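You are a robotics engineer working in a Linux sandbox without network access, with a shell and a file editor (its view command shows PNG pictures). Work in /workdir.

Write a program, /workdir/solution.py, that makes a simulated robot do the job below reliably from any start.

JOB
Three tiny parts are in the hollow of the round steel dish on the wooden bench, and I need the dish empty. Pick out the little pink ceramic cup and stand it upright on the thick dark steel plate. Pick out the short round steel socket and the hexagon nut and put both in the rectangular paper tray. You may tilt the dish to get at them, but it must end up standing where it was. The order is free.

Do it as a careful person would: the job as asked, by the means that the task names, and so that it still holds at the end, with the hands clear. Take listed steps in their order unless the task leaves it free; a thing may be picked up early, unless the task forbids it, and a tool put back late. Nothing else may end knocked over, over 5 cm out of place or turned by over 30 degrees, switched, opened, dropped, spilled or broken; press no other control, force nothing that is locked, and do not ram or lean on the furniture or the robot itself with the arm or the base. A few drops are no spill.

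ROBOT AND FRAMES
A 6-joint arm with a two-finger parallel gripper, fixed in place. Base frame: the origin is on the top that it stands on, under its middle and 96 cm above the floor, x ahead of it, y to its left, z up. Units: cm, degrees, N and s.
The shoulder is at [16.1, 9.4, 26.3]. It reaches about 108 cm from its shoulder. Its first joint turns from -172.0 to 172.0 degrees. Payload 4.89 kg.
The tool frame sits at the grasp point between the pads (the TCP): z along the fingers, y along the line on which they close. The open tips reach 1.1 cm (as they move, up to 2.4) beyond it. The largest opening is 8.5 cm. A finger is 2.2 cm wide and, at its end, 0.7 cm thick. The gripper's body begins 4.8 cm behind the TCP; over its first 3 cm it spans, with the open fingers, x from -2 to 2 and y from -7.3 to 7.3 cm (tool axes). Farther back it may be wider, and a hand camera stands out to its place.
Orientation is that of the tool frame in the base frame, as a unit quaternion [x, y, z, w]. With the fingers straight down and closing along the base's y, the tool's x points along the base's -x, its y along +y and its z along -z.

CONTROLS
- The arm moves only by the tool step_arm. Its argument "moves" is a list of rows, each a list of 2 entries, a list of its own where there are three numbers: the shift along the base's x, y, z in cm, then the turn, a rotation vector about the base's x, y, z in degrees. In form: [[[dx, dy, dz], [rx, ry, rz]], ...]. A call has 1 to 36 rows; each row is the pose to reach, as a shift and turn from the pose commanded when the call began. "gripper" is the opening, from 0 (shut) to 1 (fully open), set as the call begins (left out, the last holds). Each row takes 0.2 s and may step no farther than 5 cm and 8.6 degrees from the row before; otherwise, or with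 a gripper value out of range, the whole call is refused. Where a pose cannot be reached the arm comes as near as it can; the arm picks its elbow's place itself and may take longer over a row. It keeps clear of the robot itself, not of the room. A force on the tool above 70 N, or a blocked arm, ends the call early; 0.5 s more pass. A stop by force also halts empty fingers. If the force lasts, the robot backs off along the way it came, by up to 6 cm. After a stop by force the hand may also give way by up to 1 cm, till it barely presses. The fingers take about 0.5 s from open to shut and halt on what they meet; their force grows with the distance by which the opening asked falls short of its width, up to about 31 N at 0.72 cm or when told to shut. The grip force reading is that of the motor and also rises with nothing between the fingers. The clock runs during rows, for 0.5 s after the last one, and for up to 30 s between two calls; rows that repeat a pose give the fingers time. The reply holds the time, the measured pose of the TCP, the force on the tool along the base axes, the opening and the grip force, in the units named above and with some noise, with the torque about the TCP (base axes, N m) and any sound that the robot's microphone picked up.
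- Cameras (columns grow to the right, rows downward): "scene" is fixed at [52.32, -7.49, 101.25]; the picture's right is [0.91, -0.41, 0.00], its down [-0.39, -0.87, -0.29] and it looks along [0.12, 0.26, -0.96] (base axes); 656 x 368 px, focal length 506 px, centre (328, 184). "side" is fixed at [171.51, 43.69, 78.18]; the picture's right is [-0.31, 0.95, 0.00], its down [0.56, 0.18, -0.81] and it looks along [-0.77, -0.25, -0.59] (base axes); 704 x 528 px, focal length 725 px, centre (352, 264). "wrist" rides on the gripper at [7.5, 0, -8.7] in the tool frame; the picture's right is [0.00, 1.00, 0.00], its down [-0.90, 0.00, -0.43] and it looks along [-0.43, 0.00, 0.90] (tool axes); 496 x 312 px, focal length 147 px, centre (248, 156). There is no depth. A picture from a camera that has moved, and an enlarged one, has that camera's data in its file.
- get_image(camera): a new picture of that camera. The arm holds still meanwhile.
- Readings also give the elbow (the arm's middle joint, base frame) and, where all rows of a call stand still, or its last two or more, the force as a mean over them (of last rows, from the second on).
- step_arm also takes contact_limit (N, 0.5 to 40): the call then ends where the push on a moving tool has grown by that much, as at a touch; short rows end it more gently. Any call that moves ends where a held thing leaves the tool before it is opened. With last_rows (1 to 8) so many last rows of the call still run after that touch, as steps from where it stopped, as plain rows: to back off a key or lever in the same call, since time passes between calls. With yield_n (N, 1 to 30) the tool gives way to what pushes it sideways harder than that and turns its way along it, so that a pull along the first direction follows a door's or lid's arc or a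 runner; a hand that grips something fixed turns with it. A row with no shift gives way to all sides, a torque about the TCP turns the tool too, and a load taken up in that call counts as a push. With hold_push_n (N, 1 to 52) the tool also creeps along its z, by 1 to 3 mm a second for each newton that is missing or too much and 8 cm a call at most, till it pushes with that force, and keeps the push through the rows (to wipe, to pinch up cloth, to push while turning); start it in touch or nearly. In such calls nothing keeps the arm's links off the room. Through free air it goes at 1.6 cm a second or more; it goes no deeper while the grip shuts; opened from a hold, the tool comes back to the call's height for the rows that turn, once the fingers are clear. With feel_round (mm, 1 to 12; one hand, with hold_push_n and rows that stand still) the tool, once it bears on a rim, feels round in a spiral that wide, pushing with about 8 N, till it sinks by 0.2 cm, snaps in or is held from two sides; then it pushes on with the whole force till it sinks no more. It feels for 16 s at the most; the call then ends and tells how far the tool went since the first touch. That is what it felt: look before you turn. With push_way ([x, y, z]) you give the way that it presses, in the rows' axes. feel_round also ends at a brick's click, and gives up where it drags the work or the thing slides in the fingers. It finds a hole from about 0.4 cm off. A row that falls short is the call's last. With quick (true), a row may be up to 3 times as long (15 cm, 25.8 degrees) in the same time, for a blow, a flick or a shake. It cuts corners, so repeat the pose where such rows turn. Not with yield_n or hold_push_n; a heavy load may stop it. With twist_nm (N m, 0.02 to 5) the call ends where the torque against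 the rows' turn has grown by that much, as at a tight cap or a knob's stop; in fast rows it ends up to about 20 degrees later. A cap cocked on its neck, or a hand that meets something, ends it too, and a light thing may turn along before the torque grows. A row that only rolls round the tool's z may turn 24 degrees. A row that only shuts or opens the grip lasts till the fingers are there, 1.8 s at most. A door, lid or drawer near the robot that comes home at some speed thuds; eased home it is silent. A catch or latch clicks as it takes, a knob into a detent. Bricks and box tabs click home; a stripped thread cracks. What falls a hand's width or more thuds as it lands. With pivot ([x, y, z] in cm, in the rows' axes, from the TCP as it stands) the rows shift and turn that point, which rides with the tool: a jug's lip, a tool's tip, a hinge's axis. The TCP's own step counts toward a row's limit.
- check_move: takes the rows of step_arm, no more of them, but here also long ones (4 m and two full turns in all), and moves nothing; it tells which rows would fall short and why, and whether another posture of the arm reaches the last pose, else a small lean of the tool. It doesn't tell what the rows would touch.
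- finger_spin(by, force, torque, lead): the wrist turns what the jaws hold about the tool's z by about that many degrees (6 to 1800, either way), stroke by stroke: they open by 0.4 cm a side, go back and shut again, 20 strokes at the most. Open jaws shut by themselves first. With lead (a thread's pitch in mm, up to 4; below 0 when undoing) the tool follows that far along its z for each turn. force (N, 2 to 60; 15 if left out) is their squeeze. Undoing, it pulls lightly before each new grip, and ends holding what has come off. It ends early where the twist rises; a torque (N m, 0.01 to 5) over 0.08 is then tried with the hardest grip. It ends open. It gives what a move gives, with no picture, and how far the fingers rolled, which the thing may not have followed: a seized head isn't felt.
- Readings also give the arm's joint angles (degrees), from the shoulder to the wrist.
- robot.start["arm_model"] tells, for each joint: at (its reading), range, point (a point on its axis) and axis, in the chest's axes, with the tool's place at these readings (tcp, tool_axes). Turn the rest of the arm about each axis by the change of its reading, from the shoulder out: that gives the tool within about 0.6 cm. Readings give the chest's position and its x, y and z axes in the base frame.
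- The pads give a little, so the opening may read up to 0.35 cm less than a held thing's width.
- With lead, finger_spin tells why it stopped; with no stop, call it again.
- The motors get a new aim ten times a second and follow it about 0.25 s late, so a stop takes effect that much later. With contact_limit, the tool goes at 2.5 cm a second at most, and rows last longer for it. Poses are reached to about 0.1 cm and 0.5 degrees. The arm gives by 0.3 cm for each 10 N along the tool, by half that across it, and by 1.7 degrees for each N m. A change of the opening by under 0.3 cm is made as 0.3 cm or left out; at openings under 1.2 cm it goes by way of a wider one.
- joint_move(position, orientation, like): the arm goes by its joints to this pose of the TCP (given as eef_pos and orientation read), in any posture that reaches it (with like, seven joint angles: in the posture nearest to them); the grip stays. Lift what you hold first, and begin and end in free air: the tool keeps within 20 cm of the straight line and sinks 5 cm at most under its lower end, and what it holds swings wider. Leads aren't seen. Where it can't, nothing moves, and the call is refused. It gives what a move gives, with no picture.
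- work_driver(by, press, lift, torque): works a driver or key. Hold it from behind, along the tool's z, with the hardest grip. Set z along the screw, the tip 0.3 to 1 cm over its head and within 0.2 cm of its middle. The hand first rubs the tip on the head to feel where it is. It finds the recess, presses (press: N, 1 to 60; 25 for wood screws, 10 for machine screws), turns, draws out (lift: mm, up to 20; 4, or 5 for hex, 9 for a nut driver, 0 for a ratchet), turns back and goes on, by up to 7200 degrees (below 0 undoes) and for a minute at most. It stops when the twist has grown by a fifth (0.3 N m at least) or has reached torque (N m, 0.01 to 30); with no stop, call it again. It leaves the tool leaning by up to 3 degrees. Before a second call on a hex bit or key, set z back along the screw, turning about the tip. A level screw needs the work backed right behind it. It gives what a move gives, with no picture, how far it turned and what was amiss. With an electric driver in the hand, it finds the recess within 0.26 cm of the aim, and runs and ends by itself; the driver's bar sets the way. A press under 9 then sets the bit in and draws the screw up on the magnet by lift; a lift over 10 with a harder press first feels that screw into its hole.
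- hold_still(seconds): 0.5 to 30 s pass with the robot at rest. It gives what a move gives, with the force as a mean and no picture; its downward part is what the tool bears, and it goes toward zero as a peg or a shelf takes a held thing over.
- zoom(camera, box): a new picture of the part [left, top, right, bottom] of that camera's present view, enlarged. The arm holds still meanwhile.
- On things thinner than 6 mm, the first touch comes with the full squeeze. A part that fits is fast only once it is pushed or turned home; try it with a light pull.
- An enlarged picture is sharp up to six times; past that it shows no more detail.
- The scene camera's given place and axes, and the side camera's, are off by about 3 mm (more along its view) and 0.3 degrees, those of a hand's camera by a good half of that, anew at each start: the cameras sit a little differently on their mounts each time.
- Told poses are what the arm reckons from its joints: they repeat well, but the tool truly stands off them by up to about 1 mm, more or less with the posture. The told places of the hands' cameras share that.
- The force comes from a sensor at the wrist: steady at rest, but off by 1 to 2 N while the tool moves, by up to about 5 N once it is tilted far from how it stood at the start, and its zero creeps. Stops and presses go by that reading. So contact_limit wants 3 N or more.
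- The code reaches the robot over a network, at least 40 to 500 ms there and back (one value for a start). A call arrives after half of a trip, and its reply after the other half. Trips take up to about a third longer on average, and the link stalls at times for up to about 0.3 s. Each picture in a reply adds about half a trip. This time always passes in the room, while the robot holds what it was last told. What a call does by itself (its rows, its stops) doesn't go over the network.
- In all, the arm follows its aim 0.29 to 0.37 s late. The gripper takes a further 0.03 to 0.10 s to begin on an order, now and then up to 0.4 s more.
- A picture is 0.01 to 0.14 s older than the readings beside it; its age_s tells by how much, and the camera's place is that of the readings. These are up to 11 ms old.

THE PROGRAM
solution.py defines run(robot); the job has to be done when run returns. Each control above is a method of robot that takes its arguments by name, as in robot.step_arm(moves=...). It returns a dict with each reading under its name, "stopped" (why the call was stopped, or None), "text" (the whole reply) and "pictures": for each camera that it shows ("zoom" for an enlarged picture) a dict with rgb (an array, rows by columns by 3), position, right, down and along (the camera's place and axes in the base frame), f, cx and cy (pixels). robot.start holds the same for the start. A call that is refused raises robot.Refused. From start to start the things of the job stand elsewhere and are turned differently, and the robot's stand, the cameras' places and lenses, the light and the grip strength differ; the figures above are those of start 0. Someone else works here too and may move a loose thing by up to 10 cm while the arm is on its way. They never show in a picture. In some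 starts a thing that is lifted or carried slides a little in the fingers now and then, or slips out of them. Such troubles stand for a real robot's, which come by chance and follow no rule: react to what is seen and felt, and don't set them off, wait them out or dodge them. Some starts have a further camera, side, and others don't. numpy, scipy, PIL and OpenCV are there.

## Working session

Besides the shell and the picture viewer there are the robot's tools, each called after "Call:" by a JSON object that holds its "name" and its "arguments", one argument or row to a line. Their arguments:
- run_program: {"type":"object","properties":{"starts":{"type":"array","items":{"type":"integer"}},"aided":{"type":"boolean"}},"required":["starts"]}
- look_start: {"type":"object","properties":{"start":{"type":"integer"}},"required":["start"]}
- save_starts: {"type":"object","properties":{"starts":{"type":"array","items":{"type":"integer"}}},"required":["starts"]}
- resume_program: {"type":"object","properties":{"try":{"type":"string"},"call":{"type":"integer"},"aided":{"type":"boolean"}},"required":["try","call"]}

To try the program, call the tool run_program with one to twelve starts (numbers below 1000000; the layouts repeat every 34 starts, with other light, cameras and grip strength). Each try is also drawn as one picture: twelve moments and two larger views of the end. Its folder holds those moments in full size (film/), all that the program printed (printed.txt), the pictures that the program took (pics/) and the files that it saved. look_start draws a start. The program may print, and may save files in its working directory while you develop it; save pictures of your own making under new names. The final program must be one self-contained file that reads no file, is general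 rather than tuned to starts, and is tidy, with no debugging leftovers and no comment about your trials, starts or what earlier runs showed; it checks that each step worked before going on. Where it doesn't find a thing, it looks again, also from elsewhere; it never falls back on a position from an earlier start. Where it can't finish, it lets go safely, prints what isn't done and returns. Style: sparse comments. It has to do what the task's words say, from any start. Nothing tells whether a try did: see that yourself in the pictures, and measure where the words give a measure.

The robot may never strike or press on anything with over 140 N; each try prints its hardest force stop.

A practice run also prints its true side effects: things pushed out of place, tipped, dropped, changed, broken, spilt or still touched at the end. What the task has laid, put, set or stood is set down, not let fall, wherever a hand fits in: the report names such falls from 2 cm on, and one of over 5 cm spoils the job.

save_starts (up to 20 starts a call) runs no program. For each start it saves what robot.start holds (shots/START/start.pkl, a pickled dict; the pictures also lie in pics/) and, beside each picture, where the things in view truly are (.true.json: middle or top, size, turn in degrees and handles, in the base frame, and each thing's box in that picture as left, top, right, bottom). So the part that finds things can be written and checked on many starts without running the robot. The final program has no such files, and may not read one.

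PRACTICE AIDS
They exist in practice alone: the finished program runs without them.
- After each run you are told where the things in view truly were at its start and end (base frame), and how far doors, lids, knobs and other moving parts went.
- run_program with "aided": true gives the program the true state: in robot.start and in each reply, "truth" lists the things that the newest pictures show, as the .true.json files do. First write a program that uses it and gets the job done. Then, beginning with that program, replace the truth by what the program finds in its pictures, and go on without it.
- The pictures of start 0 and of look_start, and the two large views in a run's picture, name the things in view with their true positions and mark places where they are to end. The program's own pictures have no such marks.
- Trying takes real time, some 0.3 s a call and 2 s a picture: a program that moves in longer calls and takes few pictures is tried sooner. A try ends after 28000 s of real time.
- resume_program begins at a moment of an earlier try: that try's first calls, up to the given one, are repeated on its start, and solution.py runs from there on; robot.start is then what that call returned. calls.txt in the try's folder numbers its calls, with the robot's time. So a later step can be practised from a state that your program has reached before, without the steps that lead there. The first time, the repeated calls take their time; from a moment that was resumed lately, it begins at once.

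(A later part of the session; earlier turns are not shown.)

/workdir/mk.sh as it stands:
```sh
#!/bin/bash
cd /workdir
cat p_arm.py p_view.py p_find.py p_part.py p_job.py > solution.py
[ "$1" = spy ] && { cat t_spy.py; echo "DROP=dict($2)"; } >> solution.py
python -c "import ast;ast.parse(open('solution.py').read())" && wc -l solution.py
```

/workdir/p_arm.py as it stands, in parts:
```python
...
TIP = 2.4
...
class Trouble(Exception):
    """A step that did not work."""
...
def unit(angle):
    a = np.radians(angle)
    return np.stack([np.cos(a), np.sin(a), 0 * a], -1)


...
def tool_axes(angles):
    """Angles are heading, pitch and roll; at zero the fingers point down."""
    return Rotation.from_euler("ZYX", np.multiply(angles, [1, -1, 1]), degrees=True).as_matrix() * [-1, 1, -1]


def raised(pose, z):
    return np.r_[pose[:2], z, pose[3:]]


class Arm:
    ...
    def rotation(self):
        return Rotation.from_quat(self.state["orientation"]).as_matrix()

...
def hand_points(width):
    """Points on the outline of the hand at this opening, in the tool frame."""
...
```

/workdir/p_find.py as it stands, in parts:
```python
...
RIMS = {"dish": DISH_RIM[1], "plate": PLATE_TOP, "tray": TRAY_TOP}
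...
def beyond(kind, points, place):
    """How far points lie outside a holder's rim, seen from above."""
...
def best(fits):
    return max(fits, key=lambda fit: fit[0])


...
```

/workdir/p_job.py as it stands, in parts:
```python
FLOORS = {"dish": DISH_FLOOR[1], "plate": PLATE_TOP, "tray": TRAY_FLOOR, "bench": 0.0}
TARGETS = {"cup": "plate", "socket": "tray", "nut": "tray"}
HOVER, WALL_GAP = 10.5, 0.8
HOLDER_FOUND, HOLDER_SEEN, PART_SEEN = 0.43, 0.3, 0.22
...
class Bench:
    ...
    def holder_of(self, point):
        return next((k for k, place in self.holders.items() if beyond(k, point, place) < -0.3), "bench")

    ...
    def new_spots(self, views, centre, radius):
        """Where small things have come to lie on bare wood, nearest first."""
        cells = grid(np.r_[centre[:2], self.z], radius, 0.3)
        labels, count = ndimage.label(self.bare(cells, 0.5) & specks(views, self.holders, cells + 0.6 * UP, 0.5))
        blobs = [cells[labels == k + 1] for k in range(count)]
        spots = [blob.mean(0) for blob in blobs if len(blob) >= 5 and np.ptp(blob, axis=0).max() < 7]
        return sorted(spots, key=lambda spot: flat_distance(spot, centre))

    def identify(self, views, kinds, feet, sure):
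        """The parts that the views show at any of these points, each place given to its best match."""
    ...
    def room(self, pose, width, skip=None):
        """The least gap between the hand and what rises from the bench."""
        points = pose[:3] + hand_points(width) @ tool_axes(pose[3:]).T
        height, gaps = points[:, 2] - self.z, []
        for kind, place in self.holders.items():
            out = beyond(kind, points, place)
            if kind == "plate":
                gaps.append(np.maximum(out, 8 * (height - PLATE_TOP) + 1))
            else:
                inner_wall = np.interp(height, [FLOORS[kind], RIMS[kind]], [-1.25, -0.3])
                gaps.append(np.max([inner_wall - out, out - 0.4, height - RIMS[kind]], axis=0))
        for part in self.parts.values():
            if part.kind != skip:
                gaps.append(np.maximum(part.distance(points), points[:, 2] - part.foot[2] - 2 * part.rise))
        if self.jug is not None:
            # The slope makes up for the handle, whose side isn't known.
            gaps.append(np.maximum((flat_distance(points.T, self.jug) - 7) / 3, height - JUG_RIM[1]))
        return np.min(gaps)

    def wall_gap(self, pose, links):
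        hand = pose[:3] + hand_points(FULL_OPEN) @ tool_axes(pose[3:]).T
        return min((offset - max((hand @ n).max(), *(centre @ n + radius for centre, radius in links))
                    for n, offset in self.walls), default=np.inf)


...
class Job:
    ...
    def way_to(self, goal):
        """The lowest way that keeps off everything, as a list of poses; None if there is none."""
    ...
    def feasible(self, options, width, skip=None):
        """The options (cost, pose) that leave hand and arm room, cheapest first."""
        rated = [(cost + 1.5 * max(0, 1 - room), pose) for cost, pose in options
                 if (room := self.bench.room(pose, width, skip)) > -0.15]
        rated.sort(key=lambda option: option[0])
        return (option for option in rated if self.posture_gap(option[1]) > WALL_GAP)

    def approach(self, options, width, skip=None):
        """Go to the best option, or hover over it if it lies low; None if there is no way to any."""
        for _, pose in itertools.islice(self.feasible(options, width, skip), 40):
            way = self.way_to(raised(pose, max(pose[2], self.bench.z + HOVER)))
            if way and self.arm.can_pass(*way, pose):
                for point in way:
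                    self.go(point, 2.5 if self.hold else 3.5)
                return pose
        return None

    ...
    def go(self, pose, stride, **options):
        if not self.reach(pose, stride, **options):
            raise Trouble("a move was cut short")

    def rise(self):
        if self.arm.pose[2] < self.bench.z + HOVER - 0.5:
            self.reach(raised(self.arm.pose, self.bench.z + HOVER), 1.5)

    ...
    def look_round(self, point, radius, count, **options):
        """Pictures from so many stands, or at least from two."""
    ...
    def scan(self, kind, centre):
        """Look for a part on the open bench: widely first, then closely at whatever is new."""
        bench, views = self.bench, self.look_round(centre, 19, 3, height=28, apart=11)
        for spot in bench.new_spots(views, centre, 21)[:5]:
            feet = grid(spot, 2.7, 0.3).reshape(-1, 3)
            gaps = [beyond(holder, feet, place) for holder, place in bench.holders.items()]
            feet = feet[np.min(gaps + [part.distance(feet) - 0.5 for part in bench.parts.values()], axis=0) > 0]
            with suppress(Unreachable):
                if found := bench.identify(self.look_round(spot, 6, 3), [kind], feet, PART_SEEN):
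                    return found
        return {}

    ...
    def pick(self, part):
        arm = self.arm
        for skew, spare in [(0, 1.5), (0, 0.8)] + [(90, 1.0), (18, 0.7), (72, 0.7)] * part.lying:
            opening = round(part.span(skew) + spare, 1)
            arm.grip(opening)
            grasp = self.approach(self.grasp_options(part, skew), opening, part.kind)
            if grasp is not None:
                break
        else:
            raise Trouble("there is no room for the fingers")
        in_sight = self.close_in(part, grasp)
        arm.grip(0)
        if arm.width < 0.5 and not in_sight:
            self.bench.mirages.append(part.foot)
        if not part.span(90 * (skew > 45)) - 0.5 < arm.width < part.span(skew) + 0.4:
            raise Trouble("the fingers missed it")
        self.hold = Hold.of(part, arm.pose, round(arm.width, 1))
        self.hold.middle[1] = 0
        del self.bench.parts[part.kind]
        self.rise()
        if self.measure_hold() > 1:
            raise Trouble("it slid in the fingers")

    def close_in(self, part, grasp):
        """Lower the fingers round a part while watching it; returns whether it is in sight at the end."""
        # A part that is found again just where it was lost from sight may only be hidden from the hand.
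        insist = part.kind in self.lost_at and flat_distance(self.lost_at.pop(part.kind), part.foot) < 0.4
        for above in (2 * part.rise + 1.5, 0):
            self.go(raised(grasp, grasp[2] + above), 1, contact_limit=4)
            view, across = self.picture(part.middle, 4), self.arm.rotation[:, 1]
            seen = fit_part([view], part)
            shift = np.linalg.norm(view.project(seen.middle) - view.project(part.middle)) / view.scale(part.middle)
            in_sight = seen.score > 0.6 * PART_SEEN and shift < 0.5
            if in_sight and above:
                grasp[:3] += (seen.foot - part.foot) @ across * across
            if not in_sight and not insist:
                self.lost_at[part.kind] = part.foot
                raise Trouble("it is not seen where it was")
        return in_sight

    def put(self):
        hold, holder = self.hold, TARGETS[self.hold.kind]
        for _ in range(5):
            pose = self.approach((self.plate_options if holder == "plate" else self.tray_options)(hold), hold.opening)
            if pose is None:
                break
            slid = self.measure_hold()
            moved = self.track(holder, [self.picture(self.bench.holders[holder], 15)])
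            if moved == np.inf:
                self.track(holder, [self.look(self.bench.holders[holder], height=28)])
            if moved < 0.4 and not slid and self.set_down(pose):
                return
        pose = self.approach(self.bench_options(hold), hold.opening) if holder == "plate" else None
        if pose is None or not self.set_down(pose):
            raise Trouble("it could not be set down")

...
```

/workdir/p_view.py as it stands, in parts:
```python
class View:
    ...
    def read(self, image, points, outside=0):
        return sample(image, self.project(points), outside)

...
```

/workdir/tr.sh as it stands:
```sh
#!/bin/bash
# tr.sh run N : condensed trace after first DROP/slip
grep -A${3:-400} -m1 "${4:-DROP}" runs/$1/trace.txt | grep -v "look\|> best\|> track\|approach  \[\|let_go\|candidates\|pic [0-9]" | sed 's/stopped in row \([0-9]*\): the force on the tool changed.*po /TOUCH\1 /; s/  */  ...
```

```bash
cd /workdir && ./tr.sh 019_start309 90 2000 | tail -31 | cut -c1-190; grep "> track" runs/019_start309/trace.txt | head -30 | cut -c1-40 | tr '\n' ' '; echo; ./tr.sh 019_start115 48 | cut -c1-170
```

```text
 > inspect ['tray'] {'nut': 'nut(0.51 [ 54.8 -13.13 -7.55] y36 U)'} 4.4s
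 > inspect ['dish'] {} 3.1s
 > new_spots [[52.47, -16.39, -7.95], [57.18, -18.08, -7.95], [53.62, -18.89, -7.95], [63.37, -7.92, -7.95], [46.72, -5.09, -7.95], [46.08, -0.03, -7.95]] 0.1s
 > scan ['socket'] {'socket': 'socket(0.38 [61.87 -7.8 -7.95] y36 U)'} 15.3s
325 482.2 pick/grip [72.0, -0.01, 4.94] [ -8. -12. 0.] [1.0, 1.5, 0.5] 3.31 
 > approach ['socket'] None 0.4s
326 483.9 pick/grip [72.0, -0.01, 4.93] [ -8. -12. 0.] [0.8, 1.4, 0.6] 2.58 
 > approach ['socket'] None 0.4s
 > new_spots [[46.72, 0.0, -7.95], [77.02, -15.9, -7.95], [80.57, -21.48, -7.95]] 0.1s
 > scan ['socket'] {} 14.2s
 > inspect ['tray'] {'nut': 'nut(0.56 [ 54.82 -13.12 -7.55] y41 U)'} 4.3s
 > inspect ['dish'] {} 2.9s
 > new_spots [[52.81, -16.55, -7.95], [57.17, -18.06, -7.95], [53.62, -18.87, -7.95], [63.34, -7.91, -7.95], [46.87, -5.07, -7.95], [46.08, -0.01, -7.95]] 0.1s
 > scan ['socket'] {'socket': 'socket(0.36 [61.9 -7.78 -7.95] y5 U)'} 16.4s
422 609.3 pick/grip [72.02, -0.04, 5.0] [ -8. -12. -0.] [-0.1, 1.0, 0.0] 3.27 
 > approach ['socket'] None 0.3s
423 611.1 pick/grip [72.02, -0.04, 5.0] [ -8. -12. -0.] [0.0, 1.0, 0.0] 2.55 
 > approach ['socket'] None 0.4s
 > new_spots [[46.6, -0.13, -7.95], [77.02, -15.92, -7.95], [80.7, -21.37, -7.95]] 0.1s
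 > scan ['socket'] {} 14.2s
 > inspect ['tray'] {'nut': 'nut(0.58 [ 54.79 -13.13 -7.55] y41 U)'} 3.3s
 > inspect ['dish'] {} 3.0s
 > new_spots [[52.87, -16.61, -7.95], [53.63, -18.87, -7.95], [63.31, -7.9, -7.95], [46.73, -5.07, -7.95], [46.09, -0.01, -7.95]] 0.1s
 > scan ['socket'] {'socket': 'socket(0.36 [61.85 -7.75 -7.95] y1 U)'} 13.9s
510 725.9 pick/grip [72.0, -0.07, 5.02] [ -8. -12. 0.] [0.5, 1.3, 0.6] 3.31 
512 729.0 pick/approach [60.69, -7.31, 2.54] [-19. 24. -0.] [1.9, 3.0, 1.6] 3.31 
 > approach ['socket'] [60.67, -7.35, -5.0, 341.22, 24.0, 0.0] 0.4s
513 731.4 pick/close_in [60.67, -7.4, -0.84] [-19. 24. 0.] [1.1, 2.9, 2.2] 3.31 
 > fit_part socket(0.28 [61.7 -7.76 -7.95] y16 U) 0.1s
515 734.5 pick/close_in [60.68, -7.39, -4.96] [-19. 24. 0.] [2.1, 3.0, 2.0] 3.31 
 > fit_part socket(0.31 [61.72 -7.78 -7.95] y11 U) 0.1s
   > track ['dish'] 0.08 0.2s    > track ['dish'] 0.06 0.2s    > track ['plate'] 0.1 0.4s    > track ['plate'] 0.11 0.5s    > track ['plate'] 0.15 1.0s    > track ['dish'] 0.07 0.2s    > track ['dish'] 0.07 0.3s    > track ['dish'] 0.09 0.1s    > track ['dish'] 0.09 0.2s    > track ['tray'] 0.2 0.6s    > track ['tray'] 0.05 1.3s    > track ['dish'] 0.07 0.2s    > track ['dish'] 0.07 0.4s    > track ['dish'] 0.08 0.2s    > track ['dish'] 0.08 0.4s    > track ['dish'] 0.06 0.2s    > track ['dish'] 0.07 0.3s    > track ['tray'] 0.1 0.5s    > track ['tray'] 0.05 1.0s    > track ['tray'] 0.19 0.5s    > track ['tray'] 0.16 0.5s    > track ['tray'] 0.06 0.7s    > track ['tray'] 0.08 0.6s    > track ['tray'] 0.09 1.0s    > track ['dish'] 0.05 0.2s    > track ['dish'] 0.05 0.3s    > track ['tray'] 0.07 0.6s    > track ['tray'] 0.07 1.0s    > track ['dish'] 0.06 0.1s    > track ['dish'] 0.06 0.3s 
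DROP socket 6 16
SLIDE socket put/approach [-0.14 0.04 1.36] [-7.12 -1.17 9.75] at [74.1, 17.4, -7.2] tilt 90 w 0.0
68 140.9 put/approach [67.14, 15.36, 2.52] [26. 0. -0.] [0.9, 0.8, -0.2] 0.0 dropped [-7.12 -1.17 9.75] 90
 > inspect ['tray'] {} 4.2s
 > inspect ['dish'] {'nut': 'nut(0.41 [79.53 16.99 -6.58] y30 U)'} 5.0s
 > new_spots [[73.31, 17.28, -7.98], [64.93, 25.53, -7.98], [63.84, 31.51, -7.98], [75.11, 31.26, -7.98], [54.42, 30.48, -7.98], [81.02, 36.05, -7.98], [86.97, 31.53, -7.
 > scan ['socket'] {'socket': 'socket(0.27 [73.91 17.35 -7.98] y9 L)'} 6.4s
101 197.8 pick/grip [75.42, 8.55, 7.83] [14. 10. 0.] [0.0, 0.9, 0.1] 3.31 
103 200.7 pick/approach [72.76, 17.2, 2.44] [ 9. 0. -0.] [0.0, -0.2, -0.2] 3.31 
 > approach ['socket'] [72.72, 17.16, -5.32, 8.95, 0.0, 0.0] 0.1s
104 203.8 pick/close_in [72.71, 17.12, -2.01] [9. 0. 0.] [0.2, 0.3, 0.8] 3.31 
 > fit_part socket(0.27 [73.75 17.31 -7.98] y7 L) 0.1s
106 207.4 pick/close_in [72.71, 17.14, -5.3] [9. 0. 0.] [0.2, 0.3, 0.8] 3.31 
 > fit_part socket(0.24 [73.84 17.36 -7.98] y6 L) 0.1s
108 210.0 pick/grip [72.71, 17.14, -5.31] [9. 0. 0.] [0.0, 0.2, 0.6] 1.33 
MOVED nut [79.6, 17.0, -6.2] -> [80.6, 17.0, -6.2] tilt 0 in pick/rise tcp [72.74, 17.16, 2.52]
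MOVED steel parts dish [81.6, 20.0, -5.9] -> [82.4, 20.0, -5.9] tilt 0 in pick/rise tcp [72.74, 17.16, 2.52]
109 212.7 pick/rise [72.74, 17.16, 2.52] [9. 0. 0.] [0.0, 0.1, -0.6] 1.33 [-1.38 0.02 1.72] 91
 > measure_hold . 0.2s
112 218.0 put/approach [55.56, 12.39, 2.52] [31. -0. -0.] [0.4, 0.3, -0.4] 1.33 [-1.35 0.04 1.72] 91
 > measure_hold 0.0 0.3s
115 224.1 put/set_down [55.58, 12.43, -2.81] [31. 0. 0.] [-0.1, 0.3, 0.2] 1.33 [-1.3 -0. 1.69] 91
116 227.7 put/set_down/lower_and_open [55.57, 12.44, -4.92] [31. 0. 0.] [-0.3, 0.1, 1.2] 1.33 TOUCH13 [-1.31 -0.02 1.68] 91
117 229.2 put/set_down/lower_and_open [55.56, 12.44, -4.85] [31. 0. 0.] [0.1, 0.1, -0.1] 1.33 [-1.32 -0.02 1.75] 91
118 231.0 put/set_down/lower_and_open/grip [55.56, 12.44, -4.85] [31. 0. 0.] [-0.2, 0.3, 0.3] 2.41 [-1.3 0.34 1.95] 90
119 233.8 put/set_down/withdraw/rise [55.56, 12.43, 2.57] [31. 0. 0.] [0.0, 0.6, -0.2] 2.41 
120 236.2 put/set_down/withdraw/grip [55.56, 12.44, 2.56] [31. 0. 0.] [-0.1, 0.7, -0.4] 8.53 
 > inspect ['tray'] {'socket': 'socket(0.31 [56.43 13.32 -7.58] y36 L)'} 4.5s
 > inspect ['dish'] {'nut': 'nut(0.38 [80.51 16.94 -6.58] y30 U)'} 3.6s
133 260.8 pick/grip [84.67, 24.66, 6.33] [15. 0. -0.] [0.1, -0.3, 0.1] 3.31 
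135 264.8 pick/approach [80.5, 16.92, 2.54] [60. 0. 0.] [-0.1, 0.6, -0.1] 3.31 
 > approach ['nut'] [80.51, 16.94, -3.99, 59.71, 0.0, 0.0] 0.4s
136 267.8 pick/close_in [80.51, 16.93, -1.79] [60. 0. 0.] [-0.1, 0.2, 0.8] 3.31 
 > fit_part nut(0.37 [80.5 16.86 -6.58] y35 U) 0.1s
138 270.8 pick/close_in [80.56, 16.96, -4.02] [60. 0. 0.] [-0.1, 0.3, 0.6] 3.31 
 > fit_part nut(0.37 [80.5 16.85 -6.58] y36 U) 0.1s
140 273.3 pick/grip [80.56, 16.97, -4.01] [60. -0. -0.] [-0.1, 0.1, 0.6] 1.66 
141 275.8 pick/rise [80.55, 16.95, 2.49] [60. -0. -0.] [-0.2, 0.2, -0.1] 1.66 [ 0.01 -0.06 2.19] 0
 > measure_hold . 0.0s
DROP nut 3 15
SLIDE nut put/approach [ 0.01 -0.06 2.19] [-5.61 -5.26 10.13] at [77.1, 15.3, -7.6] tilt 0 w 0.0
143 282.8 put/approach [69.44, 14.7, 2.54] [48. 0. 0.] [0.4, 0.2, 0.2] 0.0 dropped [-5.61 -5.26 10.13] 0
 > inspect ['dish'] {} 3.1s
 > new_spots [[76.12, 14.74, -7.98], [64.94, 25.5, -7.98], [75.22, 31.16, -7.98], [63.92, 31.48, -7.98], [54.59, 30.39, -7.98], [87.21, 31.35, -7.98]] 0.2s
 > scan ['nut'] {'nut': 'nut(0.41 [76.97 15.34 -7.98] y11 U)'} 5.9s
170 325.5 pick/grip [74.15, 23.51, 7.83] [12. 10. 0.] [0.2, 0.2, -0.1] 3.28 
172 329.9 pick/approach [76.97, 15.31, 2.48] [-49. -0. -0.] [-0.2, 0.3, 0.4] 3.28 
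 > approach ['nut'] [76.97, 15.34, -5.39, 311.31, 0.0, 0.0] 0.3s
```

```bash
cd /workdir && grep -A400 -m1 "DROP" runs/019_start304/trace.txt | grep -v "look\|> best\|candidates\|pic [0-9]" | sed 's/stopped in row \([0-9]*\): the force on the tool changed.*po /TOUCH\1 /; s/  */ /g' | cut -c1-150 | head -75;  ./tr.sh 017_start227 5
```

```text
DROP socket 6 13
MOVED paper tray [66.0, -11.9, -5.5] -> [60.1, -16.5, -5.5] tilt 0 in put/approach tcp [67.28, -8.38, 2.55]
SLIDE socket put/approach [-0.09 -0.01 1.34] [-3.22 4.05 9.25] at [71.2, -6.4, -7.1] tilt 90 w 0.0
68 104.9 put/approach [67.28, -8.38, 2.55] [-14. 1. -7.] [0.1, -0.6, 0.4] 0.0 dropped [-3.22 4.05 9.25] 90
69 106.2 let_go/grip [67.28, -8.37, 2.55] [-14. 1. -7.] [0.2, -0.8, 0.6] 2.88 
70 107.7 let_go/withdraw/grip [67.28, -8.37, 2.54] [-14. 1. -7.] [0.0, -0.6, 0.2] 8.51 
 > approach [69.51, -10.44, 6.58, -11.3, 0.0, -12.0] 0.1s
 > track ['tray'] 7.11 0.4s
 > track ['tray'] 0.05 0.4s
 > approach [63.67, -16.8, 7.14, -16.7, 0.0, -24.0] 0.1s
 > approach [57.53, -11.26, 9.48, -16.7, 20.0, 0.0] 0.3s
 > track ['tray'] 0.21 1.2s
 > inspect ['tray'] {} 5.3s
 > approach [78.7, 0.96, 6.39, 3.89, 0.0, 0.0] 0.3s
 > track ['dish'] 0.07 0.2s
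 > approach [78.15, 8.87, 6.39, 3.84, 0.0, 0.0] 0.2s
 > track ['dish'] 0.05 0.3s
 > inspect ['dish'] {'nut': 'nut(0.40 [72.95 1.78 -6.51] y29 U)'} 4.7s
 > approach [71.29, -4.89, 12.39, -7.8, 0.0, 0.0] 0.2s
 > approach [61.4, -13.44, 14.01, -7.8, 10.0, -12.0] 0.2s
 > approach [63.45, 1.23, 13.83, -7.8, 10.0, 0.0] 0.1s
 > new_spots [[71.32, -6.3, -7.91], [76.69, -15.85, -7.91], [86.06, 6.79, -7.91]] 0.1s
 > approach [75.19, -2.66, 6.39, -5.53, 0.0, 0.0] 0.2s
 > approach [70.62, -12.07, 8.01, -5.53, 10.0, -12.0] 0.2s
 > approach [79.68, 1.93, 5.02, -5.53, -12.0, 0.0] 0.2s
 > scan ['socket'] {'socket': 'socket(0.31 [71.03 -6.2 -7.91] y86 L)'} 6.1s
105 150.4 pick/grip [79.64, 1.93, 4.97] [ -6. -12. -0.] [0.0, -1.4, 0.2] 3.26 
107 154.7 pick/approach [71.06, -6.18, 2.65] [-94. -0. -0.] [-0.3, -0.4, 0.3] 3.26 
 > approach ['socket'] [71.03, -6.2, -5.25, 265.89, 0.0, 0.0] 0.1s
108 157.5 pick/close_in [71.07, -6.18, -2.05] [-94. -0. -0.] [-0.5, -0.6, 0.4] 3.26 
 > fit_part socket(0.28 [71.22 -6.16 -7.91] y93 L) 0.1s
110 159.9 pick/close_in [71.21, -6.24, -5.25] [-94. 0. 0.] [-0.3, -0.6, 0.7] 3.26 
 > fit_part socket(0.31 [71.22 -6.12 -7.91] y91 L) 0.1s
112 161.5 pick/grip [71.21, -6.24, -5.24] [-94. 0. 0.] [-0.3, -0.7, 0.8] 1.92 
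113 163.8 pick/rise [71.2, -6.24, 2.63] [-94. 0. 0.] [-0.1, -0.6, -0.6] 1.92 [-0.15 0.01 1.83] 89
 > measure_hold 0.0 0.4s
116 169.4 put/approach [59.37, -17.79, 2.56] [-170. 11. 22.] [1.0, -1.4, -0.9] 1.92 [-0.18 0.02 1.87] 79
 > approach [59.34, -17.83, -4.61, 189.57, 11.11, 22.4] 1.1s
 > measure_hold 0.0 0.2s
 > track ['tray'] 0.61 0.7s
120 175.4 put/approach [61.14, -14.17, 2.61] [-110. 17. 0.] [0.4, -1.4, -0.8] 1.92 [-0.14 -0.02 1.83] 72
 > approach [61.14, -14.14, -4.56, 250.01, 16.98, 0.8] 1.3s
 > measure_hold 0.0 0.3s
 > track ['tray'] 0.64 0.8s
124 181.0 put/approach [59.56, -17.77, 2.6] [-170. 11. 23.] [1.0, -1.0, -1.0] 1.89 [-0.17 -0.03 1.79] 79
 > approach [59.58, -17.77, -4.61, 189.78, 11.14, 22.38] 0.9s
 > measure_hold 0.0 0.3s
 > track ['tray'] 0.63 0.8s
128 187.3 put/approach [61.11, -14.18, 2.58] [-110. 17. 1.] [0.5, -1.7, -0.3] 1.89 [-0.13 -0.01 1.8 ] 73
 > approach [61.12, -14.13, -4.56, 250.06, 16.98, 0.78] 1.5s
 > measure_hold 0.0 0.4s
 > track ['tray'] 0.62 0.7s
132 193.1 put/approach [59.6, -17.74, 2.57] [-170. 11. 22.] [0.5, -1.4, -1.0] 1.89 [-0.21 -0. 1.78] 78
 > approach [59.59, -17.78, -4.61, 190.17, 11.29, 22.3] 1.1s
 > measure_hold 0.0 0.3s
 > track ['tray'] 0.61 0.6s
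136 198.3 let_go/approach [71.16, -6.24, 2.62] [-94. 0. 0.] [-0.5, -1.2, -0.2] 1.89 [-0.15 -0.05 1.82] 89
 > approach [71.21, -6.24, -5.24, -94.46, 0.32, 0.17] 0.0s
137 204.9 let_go/lower_and_open [71.2, -6.24, -3.05] [-95. 0. 0.] [-0.1, -0.5, 0.1] 1.89 [-0.14 0.01 1.85] 89
138 207.8 let_go/lower_and_open [71.16, -6.24, -5.25] [-95. 0. 0.] [-0.1, -1.1, 0.8] 1.89 TOUCH12 [-0.15 -0.05 1.85] 89
139 209.0 let_go/lower_and_open [71.15, -6.24, -5.14] [-95. 0. 0.] [-0.3, -0.9, -0.5] 1.89 [-0.15 -0.04 1.86] 89
140 210.3 let_go/lower_and_open/grip [71.15, -6.24, -5.15] [-95. 0. 0.] [-0.3, -0.7, -0.3] 2.94 [-0.21 0.36 1.95] 90
141 212.6 let_go/withdraw/rise [71.15, -6.26, 2.6] [-95. 0. 0.] [-0.2, -1.0, -0.3] 2.94 
142 214.2 let_go/withdraw/grip [71.16, -6.26, 2.59] [-95. 0. 0.] [0.0, -0.9, -0.5] 8.48 
 > approach [75.03, -2.57, 12.39, -5.47, 0.0, 0.0] 0.3s
 > approach [65.5, -11.51, 14.01, -5.47, 10.0, -12.0] 0.2s
 > approach [82.81, -3.32, 10.09, -5.47, -24.0, 0.0] 0.1s
 > new_spots [[71.49, -6.47, -7.91], [76.87, -15.82, -7.91]] 0.1s
 > approach [75.37, -2.84, 6.39, -5.66, 0.0, 0.0] 0.2s
 > approach [70.78, -12.24, 8.01, -5.66, 10.0, -12.0] 0.1s
 > approach [79.87, 1.74, 5.02, -5.66, -12.0, 0.0] 0.2s
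 > scan ['socket'] {'socket': 'socket(0.33 [71.44 -6.43 -7.91] y84 L)'} 5.7s
161 237.2 pick/grip [79.8, 1.74, 5.04] [ -6. -12. 0.] [-0.4, -1.4, -0.3] 3.33 
163 241.7 pick/approach [71.48, -6.41, 2.53] [84. -0. -0.] [-0.2, -0.6, -0.4] 3.33 
 > approach ['socket'] [71.44, -6.43, -5.25, 83.74, 0.0, 0.0] 0.1s
DROP socket 10 21
MOVED paper tray [30.6, 10.6, 2.5] -> [27.4, 3.8, 2.5] tilt 0 in put/approach tcp [39.17, 4.63, 10.6]
SLIDE socket put/approach [-0.02 -0.01 1.51] [-0.04 -4.65 9.79] at [39.1, 0.0, 0.8] tilt 90 w 0.0
68 120.3 put/approach [39.17, 4.63, 10.6] [12. -6. 1.] [0.0, 0.4, -1.1] 0.0 dropped [-0.04 -4.65 9.79] 90
 > inspect ['tray'] {} 3.6s
```

```bash
cd /workdir && python - <<'EOF'
def sub(f,a,b,n=1):
    s=open(f).read(); assert s.count(a)==n,(f,a,s.count(a)); open(f,'w').write(s.replace(a,b))
J='p_job.py'
sub(J,'''        points = pose[:3] + hand_points(width) @ tool_axes(pose[3:]).T
        height, gaps = points[:, 2] - self.z, []
''','''        rotation = tool_axes(pose[3:])
        points, tip = pose[:3] + hand_points(width) @ rotation.T, pose[:3] + TIP * rotation[:, 2]
        height, gaps = points[:, 2] - self.z, []
''')
sub(J,'''                inner_wall = np.interp(height, [FLOORS[kind], RIMS[kind]], [-1.25, -0.3])
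                gaps.append(np.max([inner_wall - out, out - 0.4, height - RIMS[kind]], axis=0))
''','''                # The whole hand stays on one side of the sloping wall.
                inward = np.interp(height, [FLOORS[kind], RIMS[kind]], [-1.25, -0.3]) - out
                gaps.append(np.maximum(inward if beyond(kind, tip, place) < -0.8 else -inward - 0.7, height - RIMS[kind]))
''')
sub(J,'''    def wall_gap(self, pose, links):''','''    def entry(self, pose, width, skip=None):
        """Where to come down for this pose, as (room, pose): under a rim the fingers slide in from the side."""
        shifts = (0, -2, 2) if self.holder_of(pose[:3]) == "bench" else (0,)
        starts = [pose + np.r_[shift * unit(pose[3]), 0, 0, 0] for shift in shifts]
        return best((min(1.2, *(self.room(raised(start, start[2] + dz), width, skip) for dz in range(5))), start)
                    for start in starts)

    def wall_gap(self, pose, links):''')
sub(J,'''(room := self.bench.room(pose, width, skip)) > -0.15]''','''(room := self.bench.room(pose, width, skip)) > TIGHT]''')
sub(J,'''HOVER, WALL_GAP = 10.5, 0.8''','''HOVER, WALL_GAP, TIGHT = 10.5, 0.8, -0.15''')
sub(J,'''        for _, pose in itertools.islice(self.feasible(options, width, skip), 40):
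            way = self.way_to(raised(pose, max(pose[2], self.bench.z + HOVER)))
            if way''','''        for _, pose in itertools.islice(self.feasible(options, width, skip), 40):
            room, entry = self.bench.entry(pose, width, skip)
            way = room > TIGHT and self.way_to(raised(entry, max(pose[2], self.bench.z + HOVER)))
            if way''')
sub(J,'''        in_sight = self.close_in(part, grasp)
''','''        entry = self.bench.entry(grasp, opening, part.kind)[1]
        sideways = entry - grasp
        in_sight = self.close_in(part, grasp, sideways)
''')
sub(J,'''        del self.bench.parts[part.kind]
        self.rise()
''','''        del self.bench.parts[part.kind]
        if sideways.any():
            self.go(raised(arm.pose + sideways, arm.pose[2] + 0.3), 0.5)
        self.rise()
''')
sub(J,'''    def close_in(self, part, grasp):''','''    def close_in(self, part, grasp, sideways):''')
sub(J,'''            self.go(raised(grasp, grasp[2] + above), 1, contact_limit=4)
''','''            self.go(raised(grasp + sideways, grasp[2] + above), 1, contact_limit=4)
''')
sub(J,'''            if in_sight and above:
                grasp[:3] += (seen.foot - part.foot) @ across * across
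''','''            if in_sight:
                grasp[:3] += (seen.foot - part.foot) @ across * across
''')
sub(J,'''                raise Trouble("it is not seen where it was")
        return in_sight
''','''                raise Trouble("it is not seen where it was")
        if sideways.any():
            self.go(grasp, 0.5, contact_limit=4)
        return in_sight
''')
sub(J,'''        entry = self.bench.entry(grasp, opening, part.kind)[1]
        sideways = entry - grasp
''','''        sideways = self.bench.entry(grasp, opening, part.kind)[1] - grasp
''')
sub(J,'''        for _ in range(5):
            pose = self.approach((self''','''        for tolerance in (0.4, 0.4, 0.7, 1.0, 1.3):
            pose = self.approach((self''')
sub(J,'''if moved < 0.4 and not slid''','''if moved < tolerance and not slid''')
sub(J,'''        for spot in bench.new_spots(views, centre, 21)[:5]:
''','''        for spot in bench.new_spots(views, centre, 21)[:8] + [np.r_[centre[:2], bench.z]]:
''')
sub(J,'''                if found := bench.identify(self.look_round(spot, 6, 3), [kind], feet, PART_SEEN):
''','''                if len(feet) and (found := bench.identify(self.look_round(spot, 6, 3), [kind], feet, PART_SEEN)):
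''')
EOF
./mk.sh spy "socket=1,nut=1"
```

```text
1241 solution.py
```

Call:
{"name": "run_program", "arguments": {
  "starts": [115,309,311,312,313,314,315,316,317,318,319,320],
  "aided": true
}}

```text
start 115: the program ran to its end; ended at 419 s after 219 calls; force stops 0; side effects: socket was dropped, not set down; socket was let fall 5 cm into its place; picture: runs/020_start115/film.png
truly, at the start (base frame, cm): ceramic nozzle middle [78.6, 22.0, -4.2], turned 0.0 degrees; thick steel plate middle [96.0, 27.6, -7.4], turned 99.0 degrees; socket middle [84.6, 20.0, -5.2], turned 0.0 degrees; paper tray middle [55.2, 12.1, -5.5], turned 121.0 degrees; nut middle [79.6, 17.0, -6.2], turned 0.0 degrees
truly, at the end (base frame, cm): ceramic nozzle middle [93.4, 27.1, -4.4], turned 48.0 degrees; thick steel plate middle [96.0, 27.6, -7.4], turned 99.0 degrees; socket middle [53.6, 11.3, -6.2], turned 20.0 degrees; paper tray middle [55.2, 12.1, -5.5], turned 121.0 degrees; nut middle [56.7, 12.9, -7.2], turned 31.0 degrees; steel parts dish middle [81.6, 20.0, -5.9], turned 0.0 degrees
DROP socket 14 18
SLIDE socket put/approach [-0.12 -0.03  1.37] [-4.52 -1.08  8.81] at [58.0, 12.1, -6.2] tilt 0 w 0.0
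The socket: it slipped from the fingers.
DROP nut 5 13
SLIDE nut put/approach [-0.09  0.03  2.28] [-6.16 -3.55 10.17] at [70.5, 15.6, -7.6] tilt 0 w 0.0
The nut: it slipped from the fingers.
MOVED nut [70.5, 15.6, -7.6] -> [64.9, 9.0, -7.6] tilt 0 in pick/close_in tcp [70.41, 15.42, -3.18]
The nut: it is not seen where it was.
Done.

start 309: the program ran to its end; ended at 372 s after 220 calls; force stops 0; side effects: none; picture: runs/020_start309/film.png
truly, at the start (base frame, cm): ceramic nozzle middle [72.0, 3.8, -4.2], turned 0.0 degrees; thick steel plate middle [102.5, 11.9, -7.4], turned 18.0 degrees; socket middle [78.0, 1.8, -5.2], turned 0.0 degrees; paper tray middle [55.5, -11.4, -5.5], turned -17.0 degrees; nut middle [73.0, -1.2, -6.2], turned 0.0 degrees; steel parts dish middle [75.0, 1.8, -5.9], turned 0.0 degrees
truly, at the end (base frame, cm): ceramic nozzle middle [100.4, 8.6, -4.4], turned 37.0 degrees; thick steel plate middle [102.5, 11.9, -7.4], turned 18.0 degrees; socket middle [56.2, -9.5, -6.8], turned -110.0 degrees; paper tray middle [55.5, -11.4, -5.5], turned -17.0 degrees; nut middle [54.9, -13.3, -7.2], turned 73.0 degrees; steel parts dish middle [75.0, 1.8, -5.9], turned 0.0 degrees
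The socket: it slipped from the fingers.
MOVED nut [73.0, -1.2, -6.2] -> [76.1, 4.0, -6.2] tilt 1 in pick/close_in tcp [77.9, 1.78, -3.46]
The socket: a move was cut short.
DROP socket 5 15
SLIDE socket put/approach [-0.03  0.01  1.61] [4.38 6.14 8.06] at [70.6, -1.3, -5.8] tilt 90 w 0.0
The socket: it slipped from the fingers.
DROP nut 5 16
SLIDE nut put/approach [-0.03 -0.06  2.28] [-11.7   -3.79   7.75] at [74.8, -0.2, -6.2] tilt 0 w 0.0
The nut: it slipped from the fingers.
Done.

start 311: the program ran to its end; ended at 498 s after 321 calls; force stops 0; side effects: spare nut was dropped, not set down; nut was let fall 6 cm into its place; picture: runs/020_start311/film.png
truly, at the start (base frame, cm): ceramic nozzle middle [77.0, 15.7, -4.2], turned 0.0 degrees; thick steel plate middle [100.6, 28.8, -7.4], turned -50.0 degrees; socket middle [83.0, 13.7, -5.2], turned 0.0 degrees; paper tray middle [68.9, -9.7, -5.5], turned 50.0 degrees; nut middle [78.0, 10.7, -6.2], turned 0.0 degrees; steel parts dish middle [80.0, 13.7, -5.9], turned 0.0 degrees
truly, at the end (base frame, cm): ceramic nozzle middle [98.8, 27.0, -4.4], turned 35.0 degrees; thick steel plate middle [100.6, 28.8, -7.4], turned -50.0 degrees; socket middle [70.1, -11.5, -6.8], turned -132.0 degrees; paper tray middle [68.8, -9.9, -5.5], turned 48.0 degrees; nut middle [67.4, -8.4, -7.2], turned -101.0 degrees; steel parts dish middle [80.0, 13.7, -5.9], turned 0.0 degrees
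DROP socket 6 16
SLIDE socket put/approach [-0.05 -0.05  1.37] [-6.51  1.29  9.76] at [81.5, -1.7, -7.2] tilt 90 w 0.0
The socket: it slipped from the fingers.
The socket: it slipped from the fingers.
SLIDE socket put/approach [0.03 0.07 1.88] [0.45 1.12 9.71] at [76.5, -6.2, -7.2] tilt 90 w 0.0
The socket: it slipped from the fingers.
DROP nut 12 14
SLIDE nut put/approach [0.05 0.01 2.25] [-0.32  2.12  9.51] at [69.5, -8.7, -7.2] tilt 0 w 0.0
The nut: it slipped from the fingers.
The nut: it is not seen where it was.
The socket: it is not seen where it was.
Done.

start 312: the program ran to its end; ended at 382 s after 196 calls; force stops 0; side effects: spare nut was dropped, not set down; nut was let fall 7 cm into its place; picture: runs/020_start312/film.png
truly, at the start (base frame, cm): ceramic nozzle middle [91.0, 12.0, -4.2], turned 0.0 degrees; thick steel plate middle [109.4, 7.7, -7.4], turned -92.0 degrees; socket middle [97.0, 10.0, -5.2], turned 0.0 degrees; paper tray middle [55.0, 0.9, -5.5], turned -98.0 degrees; nut middle [92.0, 7.0, -6.2], turned 0.0 degrees
truly, at the end (base frame, cm): ceramic nozzle middle [106.8, 8.0, -4.4], turned 35.0 degrees; thick steel plate middle [109.4, 7.7, -7.4], turned -92.0 degrees; socket middle [56.7, 0.6, -6.2], turned -9.0 degrees; paper tray middle [55.0, 0.9, -5.5], turned -97.0 degrees; nut middle [58.0, 2.5, -7.2], turned -14.0 degrees; steel parts dish middle [94.0, 10.0, -5.9], turned 0.0 degrees
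The socket: it slid in the fingers.
DROP socket 13 23
SLIDE socket put/approach [-0.14 -0.02  1.23] [-6.04  1.53  9.18] at [72.1, 3.3, -6.6] tilt 0 w 0.0
The socket: it slipped from the fingers.
DROP nut 17 21
SLIDE nut put/approach [0.02 0.02 2.41] [-4.71  1.97  9.72] at [58.0, 2.5, -7.2] tilt 180 w 0.0
The nut: it slipped from the fingers.
The nut: there is no room for the fingers.
The nut: there is no room for the fingers.
The nut: there is no room for the fingers.
Done.

start 313: the program ran to its end; ended at 381 s after 287 calls; force stops 0; side effects: none; picture: runs/020_start313/film.png
truly, at the start (base frame, cm): ceramic nozzle middle [77.0, 4.6, -4.2], turned 0.0 degrees; thick steel plate middle [89.5, 21.7, -7.4], turned 170.0 degrees; socket middle [83.0, 2.6, -5.2], turned 0.0 degrees; paper tray middle [57.4, -1.5, -5.5], turned -37.0 degrees; nut middle [78.0, -0.4, -6.2], turned 0.0 degrees; steel parts dish middle [80.0, 2.6, -5.9], turned 0.0 degrees
truly, at the end (base frame, cm): ceramic nozzle middle [89.9, 24.1, -4.4], turned 47.0 degrees; thick steel plate middle [89.5, 21.7, -7.4], turned 170.0 degrees; socket middle [56.2, -2.9, -6.2], turned 172.0 degrees; paper tray middle [57.3, -1.6, -5.5], turned -37.0 degrees; nut middle [58.3, 0.0, -7.2], turned 52.0 degrees; steel parts dish middle [80.0, 2.6, -5.9], turned 0.0 degrees
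DROP socket 7 15
SLIDE socket put/approach [-0.17 -0.02  1.23] [-2.55  0.53  9.11] at [64.2, 0.1, -6.6] tilt 180 w 0.0
The socket: it slipped from the fingers.
The socket: it is not seen where it was.
DROP nut 4 11
SLIDE nut put/approach [-0.02 -0.07  2.2 ] [-3.68 -5.47 10.17] at [70.0, -0.3, -7.6] tilt 0 w 0.0
The nut: it slipped from the fingers.
The nut: there is no room for the fingers.
MOVED nut [70.0, -0.3, -7.6] -> [70.4, -5.3, -7.6] tilt 0 in pick/close_in tcp [67.89, -0.31, -3.23]
The nut: it is not seen where it was.
Done.

start 314: the program ran to its end; ended at 282 s after 187 calls; force stops 0; side effects: none; picture: runs/020_start314/film.png
truly, at the start (base frame, cm): ceramic nozzle middle [72.0, 17.0, -4.2], turned 0.0 degrees; thick steel plate middle [100.5, 27.0, -7.4], turned 141.0 degrees; socket middle [78.0, 15.0, -5.2], turned 0.0 degrees; paper tray middle [51.0, 7.3, -5.5], turned -98.0 degrees; nut middle [73.0, 12.0, -6.2], turned 0.0 degrees; steel parts dish middle [75.0, 15.0, -5.9], turned 0.0 degrees
truly, at the end (base frame, cm): ceramic nozzle middle [96.6, 26.8, -4.4], turned 47.0 degrees; thick steel plate middle [100.5, 27.0, -7.4], turned 141.0 degrees; socket middle [49.0, 7.4, -6.2], turned -15.0 degrees; paper tray middle [51.0, 7.3, -5.5], turned -98.0 degrees; nut middle [52.5, 4.5, -7.2], turned 83.0 degrees; steel parts dish middle [75.0, 15.0, -5.9], turned 0.0 degrees
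MOVED socket [78.0, 15.0, -5.2] -> [72.6, 16.4, -5.2] tilt 0 in pick/close_in tcp [77.97, 14.94, 0.41]
The socket: it is not seen where it was.
DROP socket 2 14
SLIDE socket put/approach [0.09 0.06 1.36] [-3.82  4.48  7.76] at [69.7, 15.1, -5.2] tilt 0 w 0.0
The socket: it slipped from the fingers.
DROP nut 1 13
SLIDE nut put/approach [-0.06 -0.03  2.31] [-4.4  -2.09  8.78] at [71.7, 11.6, -6.2] tilt 0 w 0.0
The nut: it slipped from the fingers.
Done.

start 315: the program ran to its end; ended at 417 s after 201 calls; force stops 0; side effects: none; picture: runs/020_start315/film.png
truly, at the start (base frame, cm): ceramic nozzle middle [82.3, 12.0, -4.2], turned 0.0 degrees; thick steel plate middle [109.5, 18.1, -7.4], turned -177.0 degrees; socket middle [88.3, 10.0, -5.2], turned 0.0 degrees; paper tray middle [47.9, -5.2, -5.5], turned 126.0 degrees; nut middle [83.3, 7.0, -6.2], turned 0.0 degrees; steel parts dish middle [85.3, 10.0, -5.9], turned 0.0 degrees
truly, at the end (base frame, cm): ceramic nozzle middle [105.1, 15.4, -4.4], turned 39.0 degrees; thick steel plate middle [109.5, 18.1, -7.4], turned -177.0 degrees; socket middle [49.1, -4.0, -6.2], turned 37.0 degrees; paper tray middle [47.9, -5.2, -5.5], turned 126.0 degrees; nut middle [46.4, -6.2, -7.2], turned 36.0 degrees; steel parts dish middle [85.3, 10.0, -5.9], turned 0.0 degrees; right fitting bench drawer middle [82.8, 4.6, -21.9], slid to 0.0 (shut 0.0, open 38.5)
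truly, parts that move: right fitting bench drawer slides from 0 (shut) to 385 (open) mm: 0 at the start, 0 to 0 on the way, 0 at the end
DROP socket 8 23
SLIDE socket put/approach [-0.01  0.04  1.38] [-6.95  0.14  9.16] at [75.5, 3.5, -6.6] tilt 0 w 0.0
The socket: it slipped from the fingers.
DROP nut 6 22
SLIDE nut put/approach [0.1  0.05 2.33] [-5.25 -3.57 10.22] at [74.7, 1.2, -7.6] tilt 0 w 0.0
The nut: it slipped from the fingers.
Done.

start 316: the program ran to its end; ended at 280 s after 183 calls; force stops 0; side effects: none; picture: runs/020_start316/film.png
truly, at the start (base frame, cm): ceramic nozzle middle [41.4, -10.3, 3.8], turned -45.0 degrees; thick steel plate middle [56.8, -25.2, 0.6], turned -124.0 degrees; socket middle [44.3, -16.0, 2.8], turned -45.0 degrees; paper tray middle [37.3, 7.7, 2.5], turned -100.0 degrees; nut middle [38.6, -14.6, 1.8], turned -45.0 degrees; steel parts dish middle [42.1, -13.8, 2.1], turned -45.0 degrees; measuring jug middle [63.8, -41.7, 7.3], turned 135.0 degrees; bench grinder plug middle [45.1, -78.0, 22.0], turned 135.0 degrees
truly, at the end (base frame, cm): ceramic nozzle middle [58.9, -26.5, 3.6], turned 8.0 degrees; thick steel plate middle [56.8, -25.2, 0.6], turned -124.0 degrees; socket middle [38.8, 7.7, 1.2], turned -102.0 degrees; paper tray middle [37.3, 7.7, 2.5], turned -100.0 degrees; nut middle [36.8, 5.4, 0.8], turned -11.0 degrees; steel parts dish middle [42.1, -13.8, 2.1], turned -45.0 degrees; right fitting bench drawer middle [33.5, -12.8, -13.9], slid to 0.0 (shut 0.0, open 38.5)
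truly, parts that move: right fitting bench drawer slides from 0 (shut) to 385 (open) mm: 0 at the start, 0 to 0 on the way, 0 at the end; left fitting bench drawer slides from 0 (shut) to 385 (open) mm: 0 at the start, 0 to 0 on the way, 0 at the end
DROP socket 5 16
SLIDE socket put/approach [-0.01  0.01  1.4 ] [-2.49 -7.39  8.36] at [41.4, -9.2, 2.2] tilt 90 w 0.0
The socket: it slipped from the fingers.
DROP nut 1 12
SLIDE nut put/approach [0.01 0.02 2.18] [ 2.74 -4.86  8.75] at [38.8, -13.1, 1.8] tilt 0 w 0.0
The nut: it slipped from the fingers.
Done.

start 317: the program ran to its end; ended at 704 s after 535 calls; force stops 0; side effects: nut was let fall 3 cm into its place; picture: runs/020_start317/film.png
truly, at the start (base frame, cm): ceramic nozzle middle [85.7, 22.0, -4.2], turned 0.0 degrees; thick steel plate middle [102.6, 22.9, -7.4], turned 94.0 degrees; socket middle [91.7, 20.0, -5.2], turned 0.0 degrees; paper tray middle [57.3, 5.5, -5.5], turned 166.0 degrees; nut middle [86.7, 17.0, -6.2], turned 0.0 degrees
truly, at the end (base frame, cm): ceramic nozzle middle [99.9, 22.6, -4.4], turned 33.0 degrees; thick steel plate middle [102.6, 22.9, -7.4], turned 94.0 degrees; socket middle [59.6, 4.7, -6.8], turned 78.0 degrees; paper tray middle [57.3, 5.5, -5.5], turned 166.0 degrees; nut middle [87.9, 15.9, -5.8], turned 35.0 degrees; steel parts dish middle [88.7, 20.0, -5.9], turned 0.0 degrees
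The socket: it slipped from the fingers.
DROP socket 4 21
SLIDE socket put/approach [-0.44 -0.07  2.72] [-7.77  4.18  6.81] at [85.1, 18.8, -5.8] tilt 90 w 0.0
The socket: it slipped from the fingers.
The nut: it slipped from the fingers.
The nut: it is not seen where it was.
The nut: the fingers missed it.
The nut: it was not found.
The nut: it was not found.
Not in place: nut.

start 318: the program ran to its end; ended at 495 s after 343 calls; force stops 0; side effects: spare nut was dropped, not set down; nut was let fall 6 cm into its place; picture: runs/020_start318/film.png
truly, at the start (base frame, cm): ceramic nozzle middle [42.9, -11.8, 3.8], turned -45.0 degrees; thick steel plate middle [60.1, -20.2, 0.6], turned -144.0 degrees; socket middle [45.7, -17.5, 2.8], turned -45.0 degrees; paper tray middle [29.2, -25.1, 2.5], turned 20.0 degrees; nut middle [40.1, -16.1, 1.8], turned -45.0 degrees; steel parts dish middle [43.6, -15.4, 2.1], turned -45.0 degrees
truly, at the end (base frame, cm): ceramic nozzle middle [61.4, -22.2, 3.6], turned 10.0 degrees; thick steel plate middle [60.1, -20.2, 0.6], turned -144.0 degrees; socket middle [29.8, -26.8, 1.8], turned -150.0 degrees; paper tray middle [29.2, -25.1, 2.5], turned 20.0 degrees; nut middle [32.5, -22.5, 1.2], turned -39.0 degrees; measuring jug middle [65.3, -43.2, 7.3], turned 135.0 degrees; steel parts dish middle [43.6, -15.4, 2.1], turned -45.0 degrees; bench grinder switch middle [87.1, -68.5, 2.8], turned to -7.0 degrees (shut -7.0, open 7.0)
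truly, parts that move: right fitting bench drawer slides from 0 (shut) to 385 (open) mm: 0 at the start, 0 to 0 on the way, 0 at the end; bench grinder wheels turns from 0 (shut) to 180 (open) degrees: 0 at the start, 0 to 0 on the way, 0 at the end; bench grinder switch turns from -7 (shut) to 7 (open) degrees: -7 at the start, -7 to -7 on the way, -7 at the end
DROP socket 8 12
SLIDE socket put/approach [-0.09  0.05  1.4 ] [-1.06  3.88  8.81] at [32.4, -22.8, 1.8] tilt 0 w 0.0
The socket: it slipped from the fingers.
DROP nut 9 17
SLIDE nut put/approach [-0.07  0.07  2.24] [-1.05  1.01  9.38] at [32.5, -22.5, 1.2] tilt 90 w 0.0
The nut: it slipped from the fingers.
The nut: it is not seen where it was.
The nut: it is not seen where it was.
The nut: it is not seen where it was.
The nut: the fingers missed it.
The nut: it is not seen where it was.
The nut: the fingers missed it.
The nut: the fingers missed it.
Not in place: nut.

start 319: the program ran to its end; ended at 311 s after 193 calls; force stops 0; side effects: spare nut was dropped, not set down; nut was let fall 6 cm into its place; picture: runs/020_start319/film.png
truly, at the start (base frame, cm): ceramic nozzle middle [78.6, 22.0, -4.2], turned 0.0 degrees; thick steel plate middle [96.0, 27.6, -7.4], turned 99.0 degrees; socket middle [84.6, 20.0, -5.2], turned 0.0 degrees; paper tray middle [55.2, 12.1, -5.5], turned 121.0 degrees; nut middle [79.6, 17.0, -6.2], turned 0.0 degrees
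truly, at the end (base frame, cm): ceramic nozzle middle [93.5, 27.1, -4.4], turned 47.0 degrees; thick steel plate middle [96.0, 27.6, -7.4], turned 99.0 degrees; socket middle [56.6, 13.0, -6.2], turned 22.0 degrees; paper tray middle [55.2, 12.1, -5.5], turned 121.0 degrees; nut middle [53.6, 11.2, -7.2], turned -28.0 degrees; steel parts dish middle [81.6, 20.0, -5.9], turned 0.0 degrees
DROP socket 7 18
SLIDE socket put/approach [-0.1   0.11  1.3 ] [-7.03 -0.72  9.08] at [72.5, 16.3, -6.6] tilt 0 w 0.0
The socket: it slipped from the fingers.
DROP nut 12 15
SLIDE nut put/approach [-0.08  0.01  2.06] [-2.14 -1.55  9.63] at [56.2, 10.9, -7.2] tilt 180 w 0.0
The nut: it slipped from the fingers.
Done.

start 320: the program ran to its end; ended at 327 s after 195 calls; force stops 0; side effects: none; picture: runs/020_start320/film.png
truly, at the start (base frame, cm): ceramic nozzle middle [22.0, -26.4, 3.8], turned -90.0 degrees; thick steel plate middle [31.2, -50.4, 0.6], turned 67.0 degrees; socket middle [20.0, -32.4, 2.8], turned -90.0 degrees; paper tray middle [31.8, 1.1, 2.5], turned -180.0 degrees; nut middle [17.0, -27.4, 1.8], turned -90.0 degrees; measuring jug middle [15.6, -64.3, 7.3], turned 90.0 degrees; steel parts dish middle [20.0, -29.4, 2.1], turned -90.0 degrees
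truly, at the end (base frame, cm): ceramic nozzle middle [33.5, -51.4, 3.6], turned -32.0 degrees; thick steel plate middle [31.2, -50.4, 0.6], turned 67.0 degrees; socket middle [34.2, 1.5, 1.2], turned -93.0 degrees; paper tray middle [31.8, 1.1, 2.5], turned -180.0 degrees; nut middle [29.2, -0.8, 0.8], turned -106.0 degrees; steel parts dish middle [20.0, -29.4, 2.1], turned -90.0 degrees
truly, parts that move: right fitting bench drawer slides from 0 (shut) to 385 (open) mm: 0 at the start, 0 to 0 on the way, 0 at the end
DROP socket 12 24
SLIDE socket put/approach [-0.03  0.02  1.38] [-5.82 -5.65 10.86] at [26.6, -16.8, 0.8] tilt 90 w 0.0
The socket: it slipped from the fingers.
DROP nut 1 23
SLIDE nut put/approach [-0.02  0.02  2.38] [ 1.54 -3.17  8.9 ] at [18.0, -26.7, 1.8] tilt 0 w 0.0
The nut: it slipped from the fingers.
Done.
```

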